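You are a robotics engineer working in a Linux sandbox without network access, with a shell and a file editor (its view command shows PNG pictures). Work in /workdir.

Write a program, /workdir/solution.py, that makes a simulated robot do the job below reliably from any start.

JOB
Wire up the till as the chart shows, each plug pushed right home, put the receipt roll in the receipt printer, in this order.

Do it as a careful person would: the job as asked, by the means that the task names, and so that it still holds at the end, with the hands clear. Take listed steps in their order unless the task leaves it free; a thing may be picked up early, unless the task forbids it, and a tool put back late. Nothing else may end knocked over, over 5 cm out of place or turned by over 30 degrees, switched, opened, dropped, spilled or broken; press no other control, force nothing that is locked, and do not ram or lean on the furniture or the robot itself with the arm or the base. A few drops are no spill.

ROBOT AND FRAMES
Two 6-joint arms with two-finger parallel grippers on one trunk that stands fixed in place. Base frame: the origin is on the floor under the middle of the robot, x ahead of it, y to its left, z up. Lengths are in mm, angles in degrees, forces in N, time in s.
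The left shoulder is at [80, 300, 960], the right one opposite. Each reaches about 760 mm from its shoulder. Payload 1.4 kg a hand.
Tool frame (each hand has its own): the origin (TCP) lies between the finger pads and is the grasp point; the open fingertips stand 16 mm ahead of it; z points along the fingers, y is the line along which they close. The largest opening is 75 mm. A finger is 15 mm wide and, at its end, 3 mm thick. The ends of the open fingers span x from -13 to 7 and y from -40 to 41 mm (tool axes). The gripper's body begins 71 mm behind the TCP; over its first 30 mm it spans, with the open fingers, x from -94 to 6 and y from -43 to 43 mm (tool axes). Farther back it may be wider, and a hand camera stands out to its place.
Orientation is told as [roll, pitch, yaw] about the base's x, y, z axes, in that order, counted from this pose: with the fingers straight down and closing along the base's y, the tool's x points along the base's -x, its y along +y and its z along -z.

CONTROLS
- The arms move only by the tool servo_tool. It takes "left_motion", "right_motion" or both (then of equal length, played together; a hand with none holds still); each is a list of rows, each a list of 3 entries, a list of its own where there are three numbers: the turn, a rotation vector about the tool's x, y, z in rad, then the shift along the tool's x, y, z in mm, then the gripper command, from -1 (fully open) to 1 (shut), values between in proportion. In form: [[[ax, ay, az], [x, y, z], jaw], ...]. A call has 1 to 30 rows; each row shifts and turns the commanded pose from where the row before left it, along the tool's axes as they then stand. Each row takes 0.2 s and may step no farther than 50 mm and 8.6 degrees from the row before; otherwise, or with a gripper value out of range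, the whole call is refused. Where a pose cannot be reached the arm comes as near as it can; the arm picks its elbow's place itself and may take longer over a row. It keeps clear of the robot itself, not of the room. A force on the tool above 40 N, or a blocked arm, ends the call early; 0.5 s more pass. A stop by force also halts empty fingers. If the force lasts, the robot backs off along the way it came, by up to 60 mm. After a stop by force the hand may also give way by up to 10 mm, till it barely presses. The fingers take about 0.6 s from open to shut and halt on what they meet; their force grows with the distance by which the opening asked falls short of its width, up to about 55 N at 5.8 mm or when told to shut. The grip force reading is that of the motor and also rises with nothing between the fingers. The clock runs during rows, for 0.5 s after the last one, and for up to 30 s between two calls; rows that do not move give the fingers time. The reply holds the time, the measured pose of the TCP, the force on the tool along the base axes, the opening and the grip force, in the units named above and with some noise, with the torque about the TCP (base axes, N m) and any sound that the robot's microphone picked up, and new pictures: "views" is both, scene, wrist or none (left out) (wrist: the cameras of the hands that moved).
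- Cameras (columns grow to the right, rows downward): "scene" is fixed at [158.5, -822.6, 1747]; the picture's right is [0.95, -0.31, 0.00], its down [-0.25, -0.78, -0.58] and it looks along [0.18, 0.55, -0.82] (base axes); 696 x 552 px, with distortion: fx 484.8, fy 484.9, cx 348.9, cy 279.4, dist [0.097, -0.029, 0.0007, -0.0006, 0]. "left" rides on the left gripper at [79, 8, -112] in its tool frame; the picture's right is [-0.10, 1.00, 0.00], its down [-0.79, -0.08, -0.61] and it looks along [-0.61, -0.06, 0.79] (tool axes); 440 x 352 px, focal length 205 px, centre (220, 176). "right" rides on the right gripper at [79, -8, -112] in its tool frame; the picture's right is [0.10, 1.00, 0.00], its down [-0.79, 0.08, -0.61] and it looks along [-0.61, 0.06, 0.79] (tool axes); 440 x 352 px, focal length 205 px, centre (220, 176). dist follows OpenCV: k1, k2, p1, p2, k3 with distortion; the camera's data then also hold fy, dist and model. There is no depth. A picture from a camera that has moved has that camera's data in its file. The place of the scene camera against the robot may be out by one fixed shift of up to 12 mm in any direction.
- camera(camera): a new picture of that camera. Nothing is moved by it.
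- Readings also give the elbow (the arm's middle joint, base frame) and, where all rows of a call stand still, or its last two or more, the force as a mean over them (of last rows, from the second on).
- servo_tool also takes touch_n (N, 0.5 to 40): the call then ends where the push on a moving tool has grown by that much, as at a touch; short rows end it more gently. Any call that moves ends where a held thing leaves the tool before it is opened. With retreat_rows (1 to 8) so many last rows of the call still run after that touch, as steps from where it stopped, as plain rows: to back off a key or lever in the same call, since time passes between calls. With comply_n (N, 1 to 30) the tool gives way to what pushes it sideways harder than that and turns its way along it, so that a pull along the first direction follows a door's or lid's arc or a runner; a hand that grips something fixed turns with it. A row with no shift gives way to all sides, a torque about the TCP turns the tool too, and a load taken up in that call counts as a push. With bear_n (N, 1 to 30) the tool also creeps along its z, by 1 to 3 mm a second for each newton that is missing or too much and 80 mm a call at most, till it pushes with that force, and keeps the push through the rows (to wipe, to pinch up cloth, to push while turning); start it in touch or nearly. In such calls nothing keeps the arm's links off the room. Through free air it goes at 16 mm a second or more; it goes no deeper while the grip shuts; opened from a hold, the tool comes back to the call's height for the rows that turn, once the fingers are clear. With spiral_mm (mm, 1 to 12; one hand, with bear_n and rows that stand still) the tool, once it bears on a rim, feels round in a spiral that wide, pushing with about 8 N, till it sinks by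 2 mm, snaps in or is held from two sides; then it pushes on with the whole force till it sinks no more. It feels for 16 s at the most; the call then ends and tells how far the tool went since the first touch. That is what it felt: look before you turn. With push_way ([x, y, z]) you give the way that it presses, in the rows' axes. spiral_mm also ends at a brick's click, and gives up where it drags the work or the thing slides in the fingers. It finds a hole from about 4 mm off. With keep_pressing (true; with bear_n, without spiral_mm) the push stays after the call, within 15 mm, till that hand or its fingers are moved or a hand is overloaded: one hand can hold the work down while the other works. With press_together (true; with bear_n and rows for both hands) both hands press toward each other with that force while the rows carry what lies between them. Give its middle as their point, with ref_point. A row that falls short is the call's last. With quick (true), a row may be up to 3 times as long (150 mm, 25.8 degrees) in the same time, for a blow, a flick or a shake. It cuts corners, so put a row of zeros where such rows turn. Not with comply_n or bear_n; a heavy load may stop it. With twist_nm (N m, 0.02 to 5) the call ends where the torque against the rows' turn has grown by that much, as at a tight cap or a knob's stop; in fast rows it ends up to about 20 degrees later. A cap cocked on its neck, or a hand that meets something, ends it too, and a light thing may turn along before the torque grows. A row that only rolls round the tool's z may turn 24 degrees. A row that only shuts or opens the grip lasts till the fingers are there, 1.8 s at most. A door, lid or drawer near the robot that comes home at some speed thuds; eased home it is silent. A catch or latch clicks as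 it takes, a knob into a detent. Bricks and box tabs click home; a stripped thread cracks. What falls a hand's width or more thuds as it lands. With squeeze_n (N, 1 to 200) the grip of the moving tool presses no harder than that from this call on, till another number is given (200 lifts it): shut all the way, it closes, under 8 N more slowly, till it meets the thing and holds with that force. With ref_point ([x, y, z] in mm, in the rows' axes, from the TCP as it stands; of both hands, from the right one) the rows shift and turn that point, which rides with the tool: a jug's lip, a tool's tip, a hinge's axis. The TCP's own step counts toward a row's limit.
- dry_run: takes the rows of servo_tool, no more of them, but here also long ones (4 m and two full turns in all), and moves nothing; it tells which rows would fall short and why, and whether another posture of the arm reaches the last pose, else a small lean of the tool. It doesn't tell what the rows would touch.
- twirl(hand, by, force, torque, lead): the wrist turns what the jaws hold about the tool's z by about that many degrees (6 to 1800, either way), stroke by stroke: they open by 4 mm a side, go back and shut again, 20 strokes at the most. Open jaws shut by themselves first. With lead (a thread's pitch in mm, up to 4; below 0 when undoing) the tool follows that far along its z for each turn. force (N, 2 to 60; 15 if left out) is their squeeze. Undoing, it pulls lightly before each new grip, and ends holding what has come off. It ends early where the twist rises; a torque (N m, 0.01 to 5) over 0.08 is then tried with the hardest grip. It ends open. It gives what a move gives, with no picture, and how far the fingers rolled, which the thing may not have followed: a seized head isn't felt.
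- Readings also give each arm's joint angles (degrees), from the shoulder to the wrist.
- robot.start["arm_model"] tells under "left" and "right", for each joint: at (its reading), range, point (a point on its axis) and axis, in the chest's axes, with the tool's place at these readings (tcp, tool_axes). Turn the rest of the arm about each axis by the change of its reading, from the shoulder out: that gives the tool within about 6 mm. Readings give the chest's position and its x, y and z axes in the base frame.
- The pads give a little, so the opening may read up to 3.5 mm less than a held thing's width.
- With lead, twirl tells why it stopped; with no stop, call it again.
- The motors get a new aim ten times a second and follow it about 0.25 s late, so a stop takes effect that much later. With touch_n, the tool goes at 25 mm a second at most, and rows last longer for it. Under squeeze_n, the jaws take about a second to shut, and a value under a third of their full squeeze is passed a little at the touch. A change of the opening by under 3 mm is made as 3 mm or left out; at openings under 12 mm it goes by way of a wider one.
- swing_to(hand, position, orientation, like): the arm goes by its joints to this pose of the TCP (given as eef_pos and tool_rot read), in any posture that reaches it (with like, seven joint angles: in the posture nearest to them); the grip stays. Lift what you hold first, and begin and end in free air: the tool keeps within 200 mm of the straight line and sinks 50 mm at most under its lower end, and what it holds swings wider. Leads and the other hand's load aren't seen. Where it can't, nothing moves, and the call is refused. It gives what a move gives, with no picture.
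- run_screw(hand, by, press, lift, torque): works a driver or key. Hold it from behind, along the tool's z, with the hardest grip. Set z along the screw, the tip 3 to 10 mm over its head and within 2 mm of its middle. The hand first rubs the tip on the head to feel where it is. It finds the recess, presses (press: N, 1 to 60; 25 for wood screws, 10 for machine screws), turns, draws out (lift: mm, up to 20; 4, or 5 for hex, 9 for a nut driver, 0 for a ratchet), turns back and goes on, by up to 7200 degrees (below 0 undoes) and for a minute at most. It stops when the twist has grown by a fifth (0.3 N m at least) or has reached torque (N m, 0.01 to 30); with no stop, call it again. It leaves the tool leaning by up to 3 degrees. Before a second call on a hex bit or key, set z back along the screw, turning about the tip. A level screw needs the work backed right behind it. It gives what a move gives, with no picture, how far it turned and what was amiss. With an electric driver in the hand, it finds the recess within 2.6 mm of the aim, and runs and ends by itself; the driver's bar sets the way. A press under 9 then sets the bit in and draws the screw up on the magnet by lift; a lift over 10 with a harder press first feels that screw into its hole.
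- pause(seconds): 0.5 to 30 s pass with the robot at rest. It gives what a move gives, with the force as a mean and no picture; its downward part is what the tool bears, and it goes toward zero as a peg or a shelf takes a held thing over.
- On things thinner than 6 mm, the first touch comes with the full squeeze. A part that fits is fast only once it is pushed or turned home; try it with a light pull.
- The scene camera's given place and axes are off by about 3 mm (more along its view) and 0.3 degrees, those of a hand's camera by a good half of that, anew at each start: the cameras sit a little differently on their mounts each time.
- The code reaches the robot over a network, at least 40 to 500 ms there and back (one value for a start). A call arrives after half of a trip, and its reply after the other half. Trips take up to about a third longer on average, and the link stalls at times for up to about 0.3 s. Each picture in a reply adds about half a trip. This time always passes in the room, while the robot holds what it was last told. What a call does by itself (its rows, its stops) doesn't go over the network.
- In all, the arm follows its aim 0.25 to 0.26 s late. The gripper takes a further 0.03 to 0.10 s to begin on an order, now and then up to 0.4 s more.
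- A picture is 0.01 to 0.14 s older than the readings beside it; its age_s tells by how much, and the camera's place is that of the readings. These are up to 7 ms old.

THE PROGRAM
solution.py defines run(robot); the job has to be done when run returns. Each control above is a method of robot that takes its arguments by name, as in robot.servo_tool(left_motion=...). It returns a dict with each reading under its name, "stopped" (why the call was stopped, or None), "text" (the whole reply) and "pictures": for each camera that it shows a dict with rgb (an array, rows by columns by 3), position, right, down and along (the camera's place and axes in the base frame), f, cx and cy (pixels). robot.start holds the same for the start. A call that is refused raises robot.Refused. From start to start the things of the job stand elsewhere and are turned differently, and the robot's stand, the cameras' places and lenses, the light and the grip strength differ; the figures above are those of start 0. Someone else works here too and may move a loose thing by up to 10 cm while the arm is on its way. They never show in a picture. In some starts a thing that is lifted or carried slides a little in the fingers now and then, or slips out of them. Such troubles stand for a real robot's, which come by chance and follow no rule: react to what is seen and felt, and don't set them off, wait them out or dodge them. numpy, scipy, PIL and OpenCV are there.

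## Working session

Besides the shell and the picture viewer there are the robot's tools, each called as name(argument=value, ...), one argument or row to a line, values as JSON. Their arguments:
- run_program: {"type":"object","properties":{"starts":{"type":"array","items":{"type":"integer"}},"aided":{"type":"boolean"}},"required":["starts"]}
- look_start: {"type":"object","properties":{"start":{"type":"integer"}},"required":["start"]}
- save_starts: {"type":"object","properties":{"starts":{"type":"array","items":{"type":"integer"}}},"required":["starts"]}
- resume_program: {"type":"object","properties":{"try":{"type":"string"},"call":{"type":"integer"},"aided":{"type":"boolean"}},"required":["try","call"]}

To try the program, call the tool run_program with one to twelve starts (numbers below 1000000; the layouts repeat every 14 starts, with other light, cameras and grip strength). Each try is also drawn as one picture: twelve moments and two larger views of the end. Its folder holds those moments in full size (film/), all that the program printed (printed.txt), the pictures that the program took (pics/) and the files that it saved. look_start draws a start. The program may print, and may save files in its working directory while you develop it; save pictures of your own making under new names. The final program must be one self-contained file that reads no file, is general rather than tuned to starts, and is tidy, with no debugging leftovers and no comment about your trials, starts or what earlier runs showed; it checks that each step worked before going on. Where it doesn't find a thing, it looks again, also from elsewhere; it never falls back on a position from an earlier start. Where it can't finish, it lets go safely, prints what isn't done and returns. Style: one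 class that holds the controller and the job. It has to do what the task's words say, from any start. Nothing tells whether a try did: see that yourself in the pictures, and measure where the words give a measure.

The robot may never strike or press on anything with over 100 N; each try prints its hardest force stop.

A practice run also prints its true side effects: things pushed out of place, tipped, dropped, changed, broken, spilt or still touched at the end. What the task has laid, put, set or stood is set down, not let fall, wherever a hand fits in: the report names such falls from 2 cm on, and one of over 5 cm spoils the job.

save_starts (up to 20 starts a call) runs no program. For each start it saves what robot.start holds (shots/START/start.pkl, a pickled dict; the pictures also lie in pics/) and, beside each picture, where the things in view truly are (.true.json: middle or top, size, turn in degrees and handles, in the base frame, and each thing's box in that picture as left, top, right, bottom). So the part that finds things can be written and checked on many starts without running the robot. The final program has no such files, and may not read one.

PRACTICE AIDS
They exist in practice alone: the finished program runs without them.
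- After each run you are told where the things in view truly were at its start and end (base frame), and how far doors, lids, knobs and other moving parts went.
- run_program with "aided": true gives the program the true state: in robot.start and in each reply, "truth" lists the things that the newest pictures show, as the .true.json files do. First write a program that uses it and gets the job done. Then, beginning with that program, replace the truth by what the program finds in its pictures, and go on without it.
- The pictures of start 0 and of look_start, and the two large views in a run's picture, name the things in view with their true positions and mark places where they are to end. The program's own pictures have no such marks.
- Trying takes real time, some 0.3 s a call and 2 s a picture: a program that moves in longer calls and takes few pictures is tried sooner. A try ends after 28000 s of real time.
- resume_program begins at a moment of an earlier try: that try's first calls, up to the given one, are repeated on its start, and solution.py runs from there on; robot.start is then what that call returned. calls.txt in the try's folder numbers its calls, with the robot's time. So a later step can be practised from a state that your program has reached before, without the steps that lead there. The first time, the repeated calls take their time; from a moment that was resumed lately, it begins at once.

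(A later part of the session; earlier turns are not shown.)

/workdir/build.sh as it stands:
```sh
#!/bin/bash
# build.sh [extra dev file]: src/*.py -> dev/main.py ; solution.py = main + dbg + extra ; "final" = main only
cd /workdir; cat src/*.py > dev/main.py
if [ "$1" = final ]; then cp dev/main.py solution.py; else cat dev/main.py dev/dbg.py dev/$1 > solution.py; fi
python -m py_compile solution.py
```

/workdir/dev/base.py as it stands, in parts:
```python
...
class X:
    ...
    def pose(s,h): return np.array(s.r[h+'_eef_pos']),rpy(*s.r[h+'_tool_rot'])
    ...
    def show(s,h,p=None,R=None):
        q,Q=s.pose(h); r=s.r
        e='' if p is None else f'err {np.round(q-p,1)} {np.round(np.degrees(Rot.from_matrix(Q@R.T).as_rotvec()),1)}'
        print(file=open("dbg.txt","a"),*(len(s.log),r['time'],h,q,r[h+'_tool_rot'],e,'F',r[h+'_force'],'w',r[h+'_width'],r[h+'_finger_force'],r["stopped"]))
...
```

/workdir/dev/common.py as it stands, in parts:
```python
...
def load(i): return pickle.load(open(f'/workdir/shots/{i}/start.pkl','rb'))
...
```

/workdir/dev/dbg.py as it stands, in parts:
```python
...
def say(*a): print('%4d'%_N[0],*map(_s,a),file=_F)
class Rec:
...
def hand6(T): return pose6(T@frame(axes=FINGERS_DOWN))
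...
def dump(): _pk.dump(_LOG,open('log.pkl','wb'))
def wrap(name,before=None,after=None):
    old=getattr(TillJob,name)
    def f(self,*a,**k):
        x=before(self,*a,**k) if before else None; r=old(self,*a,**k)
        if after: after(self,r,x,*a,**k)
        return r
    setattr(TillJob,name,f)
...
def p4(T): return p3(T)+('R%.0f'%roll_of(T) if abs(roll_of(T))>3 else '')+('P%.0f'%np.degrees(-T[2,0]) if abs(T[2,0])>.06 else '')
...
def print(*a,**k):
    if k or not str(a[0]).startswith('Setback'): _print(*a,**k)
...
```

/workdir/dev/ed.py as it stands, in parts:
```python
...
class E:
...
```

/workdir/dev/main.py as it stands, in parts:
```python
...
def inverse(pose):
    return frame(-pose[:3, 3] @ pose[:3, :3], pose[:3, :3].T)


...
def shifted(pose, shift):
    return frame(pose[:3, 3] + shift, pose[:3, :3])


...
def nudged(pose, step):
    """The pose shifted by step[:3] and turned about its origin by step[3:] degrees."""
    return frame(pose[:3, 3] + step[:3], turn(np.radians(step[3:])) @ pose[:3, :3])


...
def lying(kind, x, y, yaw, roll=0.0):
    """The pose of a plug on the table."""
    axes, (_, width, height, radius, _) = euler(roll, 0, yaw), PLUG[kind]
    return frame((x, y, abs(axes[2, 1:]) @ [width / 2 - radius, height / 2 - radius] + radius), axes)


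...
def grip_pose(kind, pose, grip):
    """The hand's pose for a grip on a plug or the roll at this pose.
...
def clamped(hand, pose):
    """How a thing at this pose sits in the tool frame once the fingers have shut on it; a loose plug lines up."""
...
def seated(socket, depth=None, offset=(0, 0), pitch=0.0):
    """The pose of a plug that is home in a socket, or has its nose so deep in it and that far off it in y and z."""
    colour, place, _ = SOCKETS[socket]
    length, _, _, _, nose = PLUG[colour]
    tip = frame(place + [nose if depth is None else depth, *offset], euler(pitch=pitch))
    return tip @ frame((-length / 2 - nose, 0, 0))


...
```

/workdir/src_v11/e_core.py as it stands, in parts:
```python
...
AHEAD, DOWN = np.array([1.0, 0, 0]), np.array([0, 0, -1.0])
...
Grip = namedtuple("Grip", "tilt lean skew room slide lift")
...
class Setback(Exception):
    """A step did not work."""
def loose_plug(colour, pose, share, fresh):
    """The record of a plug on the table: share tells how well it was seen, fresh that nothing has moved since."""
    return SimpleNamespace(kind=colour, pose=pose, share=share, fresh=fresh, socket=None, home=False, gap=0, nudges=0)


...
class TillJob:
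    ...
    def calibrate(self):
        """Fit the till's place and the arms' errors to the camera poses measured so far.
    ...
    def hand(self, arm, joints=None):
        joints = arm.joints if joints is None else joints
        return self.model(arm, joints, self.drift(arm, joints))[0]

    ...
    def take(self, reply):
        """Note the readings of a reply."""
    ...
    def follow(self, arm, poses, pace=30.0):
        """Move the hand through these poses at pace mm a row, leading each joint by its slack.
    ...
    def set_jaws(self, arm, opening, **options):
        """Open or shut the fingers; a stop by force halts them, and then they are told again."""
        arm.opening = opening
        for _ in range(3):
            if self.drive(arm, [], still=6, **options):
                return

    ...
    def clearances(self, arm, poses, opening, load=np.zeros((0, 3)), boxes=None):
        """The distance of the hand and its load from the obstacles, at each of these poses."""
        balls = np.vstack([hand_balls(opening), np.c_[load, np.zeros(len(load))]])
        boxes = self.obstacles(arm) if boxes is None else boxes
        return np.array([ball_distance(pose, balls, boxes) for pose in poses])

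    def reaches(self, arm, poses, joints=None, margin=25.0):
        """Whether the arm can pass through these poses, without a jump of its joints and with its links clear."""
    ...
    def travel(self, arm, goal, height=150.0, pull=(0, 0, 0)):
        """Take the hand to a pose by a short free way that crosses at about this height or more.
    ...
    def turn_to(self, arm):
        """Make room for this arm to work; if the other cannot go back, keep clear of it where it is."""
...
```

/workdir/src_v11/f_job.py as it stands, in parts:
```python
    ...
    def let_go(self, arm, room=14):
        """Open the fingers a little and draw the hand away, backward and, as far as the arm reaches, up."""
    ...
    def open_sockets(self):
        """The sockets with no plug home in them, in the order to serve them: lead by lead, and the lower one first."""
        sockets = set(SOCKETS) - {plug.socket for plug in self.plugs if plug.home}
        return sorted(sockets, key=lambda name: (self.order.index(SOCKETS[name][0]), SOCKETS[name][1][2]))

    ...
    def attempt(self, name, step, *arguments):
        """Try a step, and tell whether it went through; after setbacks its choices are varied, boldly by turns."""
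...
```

```bash
cd /workdir && grep -n "look" runs/063_start323/dbg.txt | awk '{printf "%s ", $2}'; echo; ls runs/063_start323/pics | grep png | tr '\n' ' '; echo; awk '{printf "%s:%s ", $1,$2}' runs/063_start323/calls.txt; echo; sed -n '/WORK till PRINTER/,$p' runs/063_start323/dbg.txt | cut -c1-200 | head -40
```

```text
2 4 6 9 11 13 16 19 21 24 27 37 40 42 53 55 58 66 68 70 74 79 81 83 92 94 97 
000_left.png 000_right.png 000_scene.png 003_left.png 005_left.png 008_left.png 013_right.png 015_right.png 018_right.png 023_left.png 027_right.png 030_right.png 035_left.png 039_left.png 053_left.png 058_left.png 060_left.png 075_right.png 077_right.png 081_right.png 091_right.png 094_right.png 096_right.png 101_right.png 107_right.png 109_right.png 112_right.png 122_left.png 125_left.png 128_left.png 
1:6.1 2:7.2 3:10.6 4:11.6 5:15.6 6:16.7 7:21.1 8:25.5 9:26.6 10:30.0 11:31.1 12:35.3 13:36.3 14:41.2 15:44.6 16:45.7 17:49.3 18:54.6 19:55.7 20:60.3 21:61.4 22:67.8 23:73.9 24:74.9 25:77.6 26:80.7 27:81.8 28:85.0 29:88.7 30:90.8 31:100.9 32:103.8 33:107.0 34:114.0 35:115.1 36:119.1 37:120.1 38:123.5 39:126.6 40:127.6 41:130.9 42:132.0 43:135.8 44:139.2 45:142.7 46:145.5 47:148.8 48:152.9 49:155.2 50:157.8 51:162.4 52:167.3 53:168.4 54:176.0 55:177.2 56:179.8 57:182.8 58:183.9 59:187.2 60:190.8 61:192.9 62:196.5 63:198.7 64:201.8 65:204.4 66:205.5 67:211.8 68:212.8 69:219.0 70:220.0 71:222.8 72:225.9 73:228.9 74:229.9 75:233.2 76:236.9 77:238.9 78:244.8 79:245.8 80:249.3 81:250.4 82:253.9 83:255.0 84:258.9 85:261.7 86:265.0 87:269.0 88:271.7 89:274.4 90:280.1 91:283.0 92:284.0 93:290.1 94:291.1 95:293.6 96:296.6 97:297.6 98:300.9 99:304.5 100:306.7 101:314.3 102:317.0 
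  53 WORK till PRINTER : r yellow (-229 -94 9 / -96) (t20 l0 k180 r22 s0 u7.7)
  55   look r marks 1 [-233.7 -120.5 95.3 0.7 -19.5 83.5] corr [0.7 -0.7 0.1]
  58   look r marks 0 [-230.4 -97.9 43.2 -0.1 -19.7 82.9] corr [-0.1 -0.1 -0.0]
  60   jaws 0 -> 15.50 8.40 [-0.6, -1.7, 5.0] [-231.3 -95.7 24.1 0.1 -20.0 84.1]
  61   jaws 0 -> 14.80 57.30 [-0.3, -0.3, 3.8] [-231.1 -95.9 24.1 0.1 -20.0 84.0]
  61   picked w 14.80 prior [7.9 -0.0 -13.9 0.0 27.0 180.0]
  64   jaws 28.80 -> 28.60 0.00 [0.2, -0.6, -0.5] [-131.0 -152.5 24.0 0.4 -19.9 83.8]
  65   let_go w 28.60 [-132.4 -158.5 85.0 0.3 -19.9 84.0]
  66   look r marks 4 [-132.2 -158.6 84.5 0.2 -19.9 84.2] corr [0.1 -0.0 -0.6]
  66   laid
  68   look r marks 3 [-145.6 -151.2 165.8 0.4 -0.0 0.5] corr [0.4 0.9 0.4]
  68   table y(-129 -149 7 / -93)1.0 g(-189 -96 6 / 88)1.0 b(-56 -230 5 / 81)1.0 r(-77 -128 7 / 79)0.9? r(-68 -467 7 / -92)0.8? g(-187 -445 5 / -89)0.8? b(-41 -562 6 / -103)0.8? w(-116 407 7 / 79)0.6?
  68 WORK till PRINTER : r yellow (-129 -149 7 / -93) (t35 l0 k12 r22 s-3 u0)
  70   look r marks 3 [-133.1 -120.5 83.7 -0.0 -34.7 -80.7] corr [0.6 -0.4 -0.4]
  74   look r marks 1 [-131.6 -142.4 34.1 0.1 -34.7 -79.8] corr [-0.0 1.5 -0.1]
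  76   jaws 0 -> 15.70 7.90 [-2.4, 1.4, 7.1] [-131.1 -145.0 15.9 -0.0 -35.0 -81.1]
  77   jaws 0 -> 15.10 54.90 [-1.3, 0.9, 5.9] [-131.3 -145.1 15.9 -0.0 -35.1 -81.1]
  77   picked w 15.10 prior [7.4 0.0 -8.3 0.0 -11.8 -0.0]
  79   look r marks 5 [-74.4 -53.8 91.5 -1.0 -34.8 0.8] corr [-1.1 -0.7 -1.0] held 0.96 [7.2 0.4 -7.7 -0.0 -13.1 -0.1]
  81   look r marks 6 [-44.0 -50.8 109.7 -0.3 -34.0 0.5] corr [-0.4 0.2 -0.6] held 1.00 [7.2 0.4 -7.8 -0.1 -13.0 -0.0]
  83   look r marks 6 [-38.3 -51.5 112.4 -0.2 -34.0 0.5] corr [0.0 0.2 0.1] held 1.00 [7.2 0.4 -7.8 -0.0 -12.9 -0.1]
  84   aligned [3.3 -1.1 0.3]
  85   press 8 [8.1 -0.4 -0.1]
  86   press 15 [10.5 -0.8 0.1]
  87 !! ['heard: snap']
  87   press 21 [15.0 -0.6 0.0]
  88   jaws 28.90 -> 29.00 0.00 [-1.0, 0.3, -0.4] [-19.3 -50.4 112.0 0.4 -34.2 -0.1]
  89   let_go w 29.00 [-31.0 -53.7 168.5 0.1 -34.2 -0.4]
  89 HOME till PRINTER
  92   look l marks 1 [-126.9 396.6 166.1 -0.1 -0.9 0.1] corr [0.8 -3.9 0.4]
  92   table w(-115 406 7 / 77)1.0 g(-189 -96 6 / 88)0.9? b(-56 -230 5 / 81)0.9? r(-77 -128 7 / 79)0.8? r(-68 -467 7 / -92)0.7? g(-187 -445 5 / -89)0.7? b(-41 -562 6 / -103)0.7? roll (-45 325 30 / 1)
  92 WORK power supply : l white (-115 406 7 / 77) (t43 l0 k0 r22 s-3 u0)
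  94   look l marks 0 [-123.1 378.8 82.8 0.3 -42.3 77.2] corr [-0.1 -0.0 -0.1]
  97   look l marks 0 [-120.7 396.8 35.6 -1.0 -42.6 80.1] corr [-0.1 -0.0 -0.1]
  99   jaws 0 -> 12.40 11.80 [-2.3, 1.5, 5.3] [-126.1 398.7 13.6 1.0 -42.9 78.6]
 100   jaws 0 -> 11.90 51.40 [-0.8, -0.4, 5.2] [-125.8 398.7 13.6 0.9 -42.9 78.6]
 100   picked w 11.90 prior [8.1 0.0 -6.4 0.0 -4.1 0.0]
 100 LAY (-162 -1 6 / -70) [421, 0, -40, 0]
 102 END 317.00 real 171 cpu 23 {}
```

```bash
cd /workdir && cat > solution.py <<'E'
def run(robot):
    s=robot.start
    print({k:v for k,v in s.items() if k.startswith('right') or k in('stopped','time')})
    robot.camera(camera='right'); robot.camera(camera='scene')
E
```

```text
(no output)
```

resume_program(
  try="062_start323",
  call=63,
)

```text
start 323: the program ran to its end; ended at 220 s after 2 calls; force stops 0; side effects: till lead yellow b is still touched; picture: runs/064_start323/film.png
truly, at the start (base frame, mm): white lead middle [345.0, 136.0, 743.0]; white plug middle [312.0, -35.0, 746.0], turned 169.0 degrees; white plug middle [377.0, 306.0, 746.0], turned -11.0 degrees; yellow lead middle [419.0, 135.0, 744.0]; yellow plug middle [408.0, -43.0, 747.0], turned 173.0 degrees; yellow plug middle [450.0, 305.0, 747.0], turned -7.0 degrees; red lead middle [416.0, -395.0, 743.0]; red plug middle [417.0, -226.0, 747.0], turned -11.0 degrees; red plug middle [426.0, -567.0, 747.0], turned 177.0 degrees; green lead middle [305.0, -370.0, 743.0]; green plug middle [303.0, -197.0, 745.0], turned 1.0 degrees; green plug middle [307.0, -544.0, 745.0], turned -179.0 degrees; blue lead middle [450.0, -496.0, 745.0]; blue plug middle [438.0, -330.0, 746.0], turned -8.0 degrees; blue plug middle [454.0, -661.0,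 745.0], turned 167.0 degrees; receipt roll middle [450.0, 225.0, 769.0], turned 0.0 degrees
truly, at the end (base frame, mm): white lead middle [345.0, 136.0, 743.0]; white plug middle [312.0, -35.0, 746.0], turned 169.0 degrees; white plug middle [377.0, 306.0, 746.0], turned -11.0 degrees; yellow lead middle [370.0, -35.0, 754.0]; yellow plug middle [480.0, 30.0, 780.0], turned -91.0 degrees; yellow plug middle [418.0, -163.0, 755.0], turned 12.0 degrees; red lead middle [416.0, -395.0, 743.0]; red plug middle [417.0, -226.0, 747.0], turned -11.0 degrees; green lead middle [305.0, -370.0, 743.0]; green plug middle [303.0, -197.0, 745.0], turned 1.0 degrees; green plug middle [307.0, -544.0, 745.0], turned -179.0 degrees; blue lead middle [450.0, -496.0, 745.0]; blue plug middle [438.0, -330.0, 746.0], turned -8.0 degrees; receipt roll middle [450.0, 225.0, 769.0], turned 0.0 degrees; receipt printer top [550.0, 30.0, 780.0], turned -90.0 degrees
{'stopped': None, 'time': 218.4, 'right_eef_pos': [414.2, -169.6, 756.4], 'right_tool_rot': [54.7, -0.9, -66.7], 'right_force': [-1.5, -0.7, -0.1], 'right_mean force': [-1.01, -0.23, 1.04], 'right_moment': [-0.07, 0.01, 0.02], 'right_width': 27.0, 'right_finger_force': 0.1, 'right_joint angles': [8.7, 44.4, 0.0, 152.8, -71.1, 78.7, 80.7], 'right_elbow': [261.9, -269.1, 1149.0], "right joints allow a turn about the tool's z of": [30.0, -200.0]}
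```

resume_program(
  try="062_start323",
  call=64,
)

```text
start 323: the program ran to its end; ended at 222 s after 2 calls; force stops 0; side effects: till lead yellow b is still touched; picture: runs/065_start323/film.png
truly, at the start (base frame, mm): white lead middle [345.0, 136.0, 743.0]; white plug middle [312.0, -35.0, 746.0], turned 169.0 degrees; white plug middle [377.0, 306.0, 746.0], turned -11.0 degrees; yellow lead middle [419.0, 135.0, 744.0]; yellow plug middle [408.0, -43.0, 747.0], turned 173.0 degrees; yellow plug middle [450.0, 305.0, 747.0], turned -7.0 degrees; red lead middle [416.0, -395.0, 743.0]; red plug middle [417.0, -226.0, 747.0], turned -11.0 degrees; red plug middle [426.0, -567.0, 747.0], turned 177.0 degrees; green lead middle [305.0, -370.0, 743.0]; green plug middle [303.0, -197.0, 745.0], turned 1.0 degrees; green plug middle [307.0, -544.0, 745.0], turned -179.0 degrees; blue lead middle [450.0, -496.0, 745.0]; blue plug middle [438.0, -330.0, 746.0], turned -8.0 degrees; blue plug middle [454.0, -661.0, 745.0], turned 167.0 degrees; receipt roll middle [450.0, 225.0, 769.0], turned 0.0 degrees
truly, at the end (base frame, mm): white lead middle [345.0, 136.0, 743.0]; white plug middle [312.0, -35.0, 746.0], turned 169.0 degrees; white plug middle [377.0, 306.0, 746.0], turned -11.0 degrees; yellow lead middle [371.0, -33.0, 764.0]; yellow plug middle [480.0, 30.0, 780.0], turned -91.0 degrees; yellow plug middle [395.0, -173.0, 800.0], turned -54.0 degrees; red plug middle [417.0, -226.0, 747.0], turned -11.0 degrees; red plug middle [426.0, -567.0, 747.0], turned 177.0 degrees; green lead middle [305.0, -370.0, 743.0]; green plug middle [303.0, -197.0, 745.0], turned 1.0 degrees; blue lead middle [450.0, -496.0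, 745.0]; blue plug middle [454.0, -661.0, 745.0], turned 167.0 degrees; receipt roll middle [450.0, 225.0, 769.0], turned 0.0 degrees; receipt printer top [550.0, 30.0, 780.0], turned -90.0 degrees
{'stopped': None, 'time': 221.2, 'right_eef_pos': [390.3, -181.3, 803.7], 'right_tool_rot': [53.3, -0.9, -67.0], 'right_force': [1.7, 1.3, -5.9], 'right_mean force': [2.05, 2.06, -4.87], 'right_moment': [-0.01, -0.08, -0.05], 'right_width': 27.2, 'right_finger_force': 0.0, 'right_joint angles': [7.0, 25.3, 0.0, 160.6, -58.3, 77.8, 79.7], 'right_elbow': [191.9, -284.1, 1199.0], "right joints allow a turn about the tool's z of": [30.0, -210.0]}
```

```bash
cd /workdir && ./build.sh final && ls runs/064_start323/pics runs/065_start323/pics | grep png; python - <<'E'
import cv2,glob,numpy as np
ims=[]
for r in ('064','065'):
    f=sorted(glob.glob(f'/workdir/runs/{r}_start323/pics/*right.png'))[-1]
    ims.append(cv2.resize(cv2.imread(f),None,fx=1.5,fy=1.5,interpolation=cv2.INTER_CUBIC))
cv2.imwrite('/workdir/pics/show.png',np.hstack(ims))
E
```

```text
089_right.png
090_scene.png
091_right.png
092_scene.png
```

View /workdir/pics/show.png

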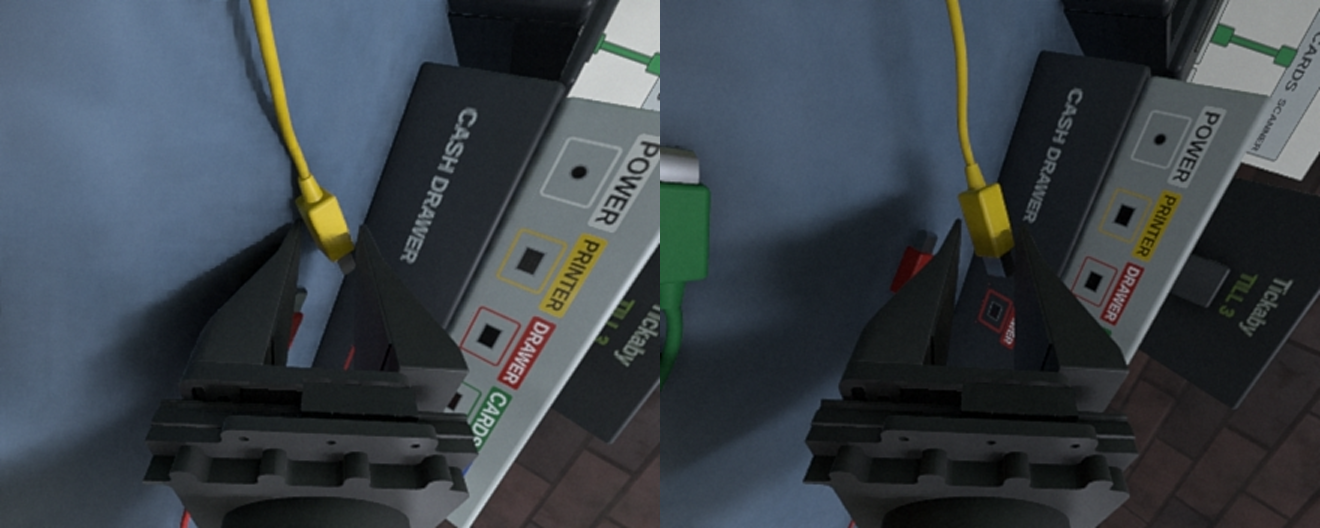

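```bash
cd /workdir && cat dev/x_force.py; grep -n "opening.*3\b\|, 3)\[0\]" src/f_job.py
```

```text
def run(robot):
    L=_pk.load(open('/workdir/runs/%s/log.pkl'%RUN,'rb'))
    r=Rec(robot); now=r.start; r.start=L[0][2]
    j=TillJob(r); j.take(now)
    V=[k for n,k,_ in L if n=='view' and k['n']<=CALL]
    j.rough=j.till=V[0]['till']
    A={a.name:a for a in j.arms}
    for k in V:
        a=A[k['arm']]; a.travel=k['travel']+100
        if k['fix']: j.fixes.append(SimpleNamespace(arm=a,joints=k['joints'],travel=k['travel'],pose=k['fix'][0],noise=k['fix'][1],marks=k['marks']))
    for _ in range(4): j.calibrate()
    for a in j.arms:
        a.held=None; a.opening=round(a.width); a.aim=a.rest=a.joints; a.ready=True
    j.arms[1].parked=True
    for s in SOCKETS:
        p=loose_plug(SOCKETS[s][0],seated(s),1,False); p.socket=s; p.home=True; j.plugs.append(p)
    for p in j.plugs:
        if p.socket in FORCE:
            p.gap=j.stands_out(p); j.attempt('gap',j.firm_up,p); j.stands_out(p)
    for arm in j.arms*2: j.attempt('park',j.park,arm)
    say('END',dict(j.setbacks)); dump()
RUN='058_start401'; CALL=344
FORCE=('card reader','scanner')
22:        arm.opening, seen = 3, 0
48:                if pose[0, 3] > place[0] - 35 and self.clearances(arm, [pose], 3)[0] > 20 and self.reaches(arm, [pose]):
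50:                    arm.opening = 3
```

```bash
cd /workdir && python - <<'E'
import sys; sys.path.insert(0,'/workdir/dev')
from ed import *
with E('src/e_core.py') as e:
    e.r("STILL = 4  # rows that let an arm come to rest\n","STILL = 4  # rows that let an arm come to rest\nAJAR = 3  # the opening of the fingers while a hand only looks\n")
    e.r('''def fellow(socket):''','''def is_blocked(arm):
    """Whether something keeps the fingers farther apart than they were told to be."""
    return arm.width > arm.opening + 3


def fellow(socket):''')
with E('src/f_job.py') as e:
    e.r("arm.opening, seen = 3, 0","arm.opening, seen = AJAR, 0")
    e.r('''                if pose[0, 3] > place[0] - 35 and self.clearances(arm, [pose], 3)[0] > 20 and self.reaches(arm, [pose]):
                    self.turn_to(arm)
                    arm.opening = 3
                    self.travel(arm, pose)
''','''                if (pose[0, 3] > place[0] - 35 and self.clearances(arm, [pose], AJAR)[0] > 20
                        and self.reaches(arm, [pose])):
                    self.turn_to(arm)
                    arm.opening = AJAR
                    self.travel(arm, pose)
                    if is_blocked(arm):
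                        raise Setback("something is caught in the fingers")
''')
    e.r('''                self.follow(arm, [shifted(hand, DOWN)], 8)
                return self.let_go(arm)
        raise Setback(f"there is no place for a {plug.kind} plug")
''','''                self.follow(arm, [shifted(hand, DOWN)], 8)
                self.let_go(arm)
                return self.feel_for(arm, plug)
        raise Setback(f"there is no place for a {plug.kind} plug")

    def feel_for(self, arm, plug):
        """Shut the fingers that have let go of a plug: it may have stayed on one of them, and is then held again."""
        self.set_jaws(arm, AJAR)
        if is_blocked(arm):
            arm.held = plug
            raise Setback(f"a {plug.kind} plug has stayed in the fingers")
''')
    e.r("if self.hand(arm)[2, 3] < 60 or not arm.opening:","if self.hand(arm)[2, 3] < 60 or not arm.opening or is_blocked(arm):")
E
cat > dev/x_stow.py <<'E'
class _Stop(BaseException): pass
wrap('set_jaws',None,lambda s,r,x,arm,o,**k:say('  jaws',o,'->',arm.width,hand6(s.hand(arm))))
def run(robot):
    L=_pk.load(open('/workdir/runs/063_start323/log.pkl','rb'))
    r=Rec(robot); now=r.start; r.start=L[0][2]
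    j=TillJob(r); j.take(now)
    V=[k for n,k,_ in L if n=='view' and k['n']<=58]
    j.rough=j.till=V[0]['till']
    A={a.name:a for a in j.arms}
    for k in V:
        a=A[k['arm']]; a.travel=k['travel']+100
        if k['fix']: j.fixes.append(SimpleNamespace(arm=a,joints=k['joints'],travel=k['travel'],pose=k['fix'][0],noise=k['fix'][1],marks=k['marks']))
    for _ in range(4): j.calibrate()
    for a in j.arms:
        a.held=None; a.opening=round(a.width); a.aim=a.rest=a.joints; a.ready=True
    j.arms[0].parked=True
    p=loose_plug('yellow',seated('receipt printer'),1,False); p.socket='receipt printer'; p.home=True; j.plugs.append(p)
    arm=j.arms[1]
    side=lying('yellow',-100,-60,0,90); q=loose_plug('yellow',side,1,False); j.plugs.append(q)
    held=clamped(grip_pose('yellow',side,Grip(0,0,0,22,0,0)),side)
    q.gripped=q.in_camera=inverse(nudged(arm.mount,j.errors[arm.errors][9:]))@held
    q.width=13; q.sightings,q.known,q.cant=[],False,0
    q.pose=shifted(j.hand(arm)@held,[20,10,-45])
    say('pose',p4(q.pose))
    if MODE==1: j.attempt('till PRINTER',j.feel_for,arm,q)
    for _ in range(6):
        if 'till PRINTER' in j.open_sockets(): j.attempt('till PRINTER',j.work_on,'till PRINTER')
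    say('END',dict(j.setbacks)); dump()
MODE=1
E
./build.sh x_stow.py; awk 'length>120' src/*.py
```

```text
(no output)
```

resume_program(
  try="062_start323",
  call=64,
)

```text
start 323: the program ran to its end; ended at 305 s after 29 calls; force stops 0; side effects: none; picture: runs/066_start323/film.png
truly, at the start (base frame, mm): white lead middle [345.0, 136.0, 743.0]; white plug middle [312.0, -35.0, 746.0], turned 169.0 degrees; white plug middle [377.0, 306.0, 746.0], turned -11.0 degrees; yellow lead middle [419.0, 135.0, 744.0]; yellow plug middle [408.0, -43.0, 747.0], turned 173.0 degrees; yellow plug middle [450.0, 305.0, 747.0], turned -7.0 degrees; red lead middle [416.0, -395.0, 743.0]; red plug middle [417.0, -226.0, 747.0], turned -11.0 degrees; red plug middle [426.0, -567.0, 747.0], turned 177.0 degrees; green lead middle [305.0, -370.0, 743.0]; green plug middle [303.0, -197.0, 745.0], turned 1.0 degrees; green plug middle [307.0, -544.0, 745.0], turned -179.0 degrees; blue lead middle [450.0, -496.0, 745.0]; blue plug middle [438.0, -330.0, 746.0], turned -8.0 degrees; blue plug middle [454.0, -661.0, 745.0], turned 167.0 degrees; receipt roll middle [450.0, 225.0, 769.0], turned 0.0 degrees
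truly, at the end (base frame, mm): white lead middle [345.0, 136.0, 743.0]; white plug middle [312.0, -35.0, 746.0], turned 169.0 degrees; white plug middle [377.0, 306.0, 746.0], turned -11.0 degrees; yellow lead middle [396.0, -53.0, 797.0]; yellow plug middle [480.0, 30.0, 780.0], turned -90.0 degrees; yellow plug middle [481.0, -150.0, 843.0], turned -90.0 degrees; red lead middle [416.0, -395.0, 743.0]; red plug middle [417.0, -226.0, 747.0], turned -11.0 degrees; red plug middle [426.0, -567.0, 747.0], turned 177.0 degrees; green lead middle [305.0, -370.0, 743.0]; green plug middle [303.0, -197.0, 745.0], turned 1.0 degrees; green plug middle [307.0, -544.0, 745.0], turned -179.0 degrees; blue lead middle [450.0, -496.0, 745.0]; blue plug middle [438.0, -330.0, 746.0], turned -8.0 degrees; receipt roll middle [450.0, 225.0, 769.0], turned 0.0 degrees; receipt printer top [550.0, 30.0, 780.0], turned -90.0 degrees
```

```bash
cd /workdir && cut -c1-160 runs/066_start323/dbg.txt | head -50; sed -i 's/^MODE=1/MODE=2/' dev/x_stow.py && ./build.sh x_stow.py
```

```text
   0 pose (-82 -67 20 / -67)R-35
   1   jaws 3 -> 20.30 [-109.1 -81.9 68.7 54.5 0.0 -67.2]
   1 SETBACK till PRINTER : a yellow plug has stayed in the fingers [29.0, 20.3]
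   4   jaws 34.20 -> 34.00 [-112.9 -98.6 15.2 -0.9 -0.1 -96.5]
   6   jaws 3 -> 2.20 [-114.6 -99.9 87.2 -1.8 -0.4 -95.9]
   8   look r marks 7 [-129.2 -97.8 164.0 -0.4 0.6 0.1] corr [0.5 -0.9 0.1]
   8   table y(-115 -102 7 / -59)1.0 r(-78 -127 7 / 79)1.0 g(-192 -97 7 / 91)1.0 b(-56 -231 5 / 81)1.0 w(-182 71 7 / -100)0.8 roll None
   8 WORK till PRINTER : r yellow (-115 -102 7 / -59) (t43 l0 k0 r22 s-3 u0)
  10   look r marks 4 [-132.6 -81.7 81.0 -1.3 -42.7 -57.6] corr [0.2 -2.1 -1.2]
  13   look r marks 0 [-119.8 -95.4 35.3 -0.3 -42.6 -58.1] corr [-0.1 -0.1 -0.1]
  16   jaws 0 -> 15.80 [-119.0 -96.3 15.3 -0.1 -43.1 -58.5]
  17   jaws 0 -> 15.10 [-118.9 -97.0 15.3 -0.2 -43.1 -58.6]
  17   picked w 15.10 prior [8.1 -0.0 -7.9 0.0 -3.9 -0.0]
  19   look r marks 5 [-78.7 -52.2 87.8 -1.0 -42.3 1.2] corr [-1.1 0.3 -0.8] held 1.00 [7.8 0.7 -7.5 -0.0 -3.7 -0.3]
  21   look r marks 6 [-46.0 -52.4 108.4 -0.1 -43.0 0.5] corr [-0.1 0.0 -0.7] held 1.00 [7.8 0.7 -7.7 -0.0 -4.3 -0.3]
  23   look r marks 6 [-39.7 -51.6 111.5 -0.1 -42.6 0.4] corr [-0.0 0.2 0.0] held 1.00 [7.8 0.7 -7.7 -0.0 -4.7 -0.2]
  24   aligned [4.2 -0.5 0.7]
  25   press 8 [8.9 -0.5 0.9]
  26   press 15 [10.2 -0.6 0.9]
  27 !! ['heard: snap']
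  27   press 21 [15.0 -0.7 0.8]
  28   jaws 28.90 -> 29.00 [-20.8 -51.2 112.0 0.6 -42.2 0.0]
  29 HOME till PRINTER
  29 END {'till PRINTER': 1}
```

resume_program(
  try="062_start323",
  call=64,
)

```text
start 323: the program ran to its end; ended at 437 s after 70 calls; force stops 0; side effects: none; picture: runs/067_start323/film.png
truly, at the start (base frame, mm): white lead middle [345.0, 136.0, 743.0]; white plug middle [312.0, -35.0, 746.0], turned 169.0 degrees; white plug middle [377.0, 306.0, 746.0], turned -11.0 degrees; yellow lead middle [419.0, 135.0, 744.0]; yellow plug middle [408.0, -43.0, 747.0], turned 173.0 degrees; yellow plug middle [450.0, 305.0, 747.0], turned -7.0 degrees; red lead middle [416.0, -395.0, 743.0]; red plug middle [417.0, -226.0, 747.0], turned -11.0 degrees; red plug middle [426.0, -567.0, 747.0], turned 177.0 degrees; green lead middle [305.0, -370.0, 743.0]; green plug middle [303.0, -197.0, 745.0], turned 1.0 degrees; green plug middle [307.0, -544.0, 745.0], turned -179.0 degrees; blue lead middle [450.0, -496.0, 745.0]; blue plug middle [438.0, -330.0, 746.0], turned -8.0 degrees; blue plug middle [454.0, -661.0, 745.0], turned 167.0 degrees; receipt roll middle [450.0, 225.0, 769.0], turned 0.0 degrees
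truly, at the end (base frame, mm): white lead middle [326.0, 128.0, 743.0]; white plug middle [260.0, -32.0, 746.0], turned 155.0 degrees; white plug middle [376.0, 296.0, 746.0], turned -12.0 degrees; yellow lead middle [398.0, -54.0, 792.0]; yellow plug middle [481.0, 30.0, 780.0], turned -90.0 degrees; yellow plug middle [481.0, -150.0, 843.0], turned -90.0 degrees; red lead middle [416.0, -395.0, 743.0]; red plug middle [417.0, -226.0, 747.0], turned -11.0 degrees; red plug middle [426.0, -567.0, 747.0], turned 177.0 degrees; green lead middle [305.0, -370.0, 743.0]; green plug middle [303.0, -197.0, 745.0], turned 1.0 degrees; green plug middle [307.0, -544.0, 745.0], turned -179.0 degrees; blue lead middle [450.0, -496.0, 745.0]; blue plug middle [438.0, -330.0, 746.0], turned -8.0 degrees; receipt roll middle [450.0, 225.0, 769.0], turned 0.0 degrees; receipt printer top [550.0, 30.0, 780.0], turned -90.0 degrees
```

```bash
cd /workdir && grep -v "look\|press" runs/067_start323/dbg.txt | cut -c1-160 | head -40; ./build.sh none.py
```

```text
   0 pose (-82 -67 20 / -67)R-35
   1 SETBACK till PRINTER : something is caught in the fingers [29.0, 19.6]
   2 !! ['heard: thud']
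   2   jaws 33.60 -> 33.70 [-114.8 -67.9 166.4 -0.3 0.9 0.7]
   3 SHIFT None None
   3 WORK till PRINTER : r yellow (-16 130 40 / 0) (t43 l0 k0 r22 s-3 u0)
  12   jaws 0 -> 15.70 [-24.2 130.2 46.3 0.4 -43.0 -1.3]
  13   jaws 0 -> 14.90 [-24.1 130.1 46.2 0.4 -43.1 -1.3]
  13   picked w 14.90 prior [7.9 0.0 -5.1 -0.4 -3.7 0.3]
  17 !! ['heard: pop']
  17 LAY (-135 -121 7 / -70) [400, 0, -20, 45]
  28   aligned [2.4 -1.6 0.5]
  31 !! ['heard: snap']
  32   jaws 28.90 -> 29.00 [-23.9 129.4 46.1 0.7 -44.1 -0.4]
  33 HOME receipt printer
  35   table y(-168 -90 7 / -58)1.0 b(-56 -231 5 / 81)1.0 g(-192 -97 6 / 91)1.0 w(-233 73 6 / -110)P-140.8 roll None
  35 SHIFT (-143 -150 7 / -88) 0
  35 WORK till PRINTER : r yellow (-168 -90 7 / -58) (t20 l0 k0 r12 s0 u7.7)
  42   jaws 0 -> 15.30 [-168.9 -90.0 23.5 0.1 -20.0 -58.7]
  43   jaws 0 -> 14.80 [-168.8 -90.0 23.4 0.1 -20.0 -58.7]
  43   picked w 14.80 prior [9.2 0.0 -15.1 -0.0 -27.0 -0.0]
  46   jaws 28.80 -> 28.60 [-145.7 -149.2 23.7 -0.6 -20.1 -87.6]
  48   jaws 3 -> 3.40 [-143.9 -142.7 87.9 -0.2 -19.8 -88.5]
  50   table y(-143 -140 7 / -80)1.0 g(-191 -96 5 / 91)1.0 b(-56 -230 5 / 81)1.0 w(-233 73 6 / -110)P-140.7? roll None
  50 WORK till PRINTER : r yellow (-143 -140 7 / -80) (t43 l0 k12 r12 s-3 u0)
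  57   jaws 0 -> 15.70 [-145.9 -135.5 15.4 -0.1 -43.1 -68.9]
  58   jaws 0 -> 15.10 [-146.0 -135.4 15.4 -0.2 -43.1 -68.8]
  58   picked w 15.10 prior [6.9 0.0 -8.2 -0.0 -3.9 -0.0]
  65   aligned [4.1 -0.8 0.4]
  68 !! ['heard: snap']
  69   jaws 28.90 -> 29.00 [-18.7 -50.5 111.4 0.5 -43.4 0.2]
  70 HOME till PRINTER
  70 END {'till PRINTER': 2.5, 'yellow': 1}
```

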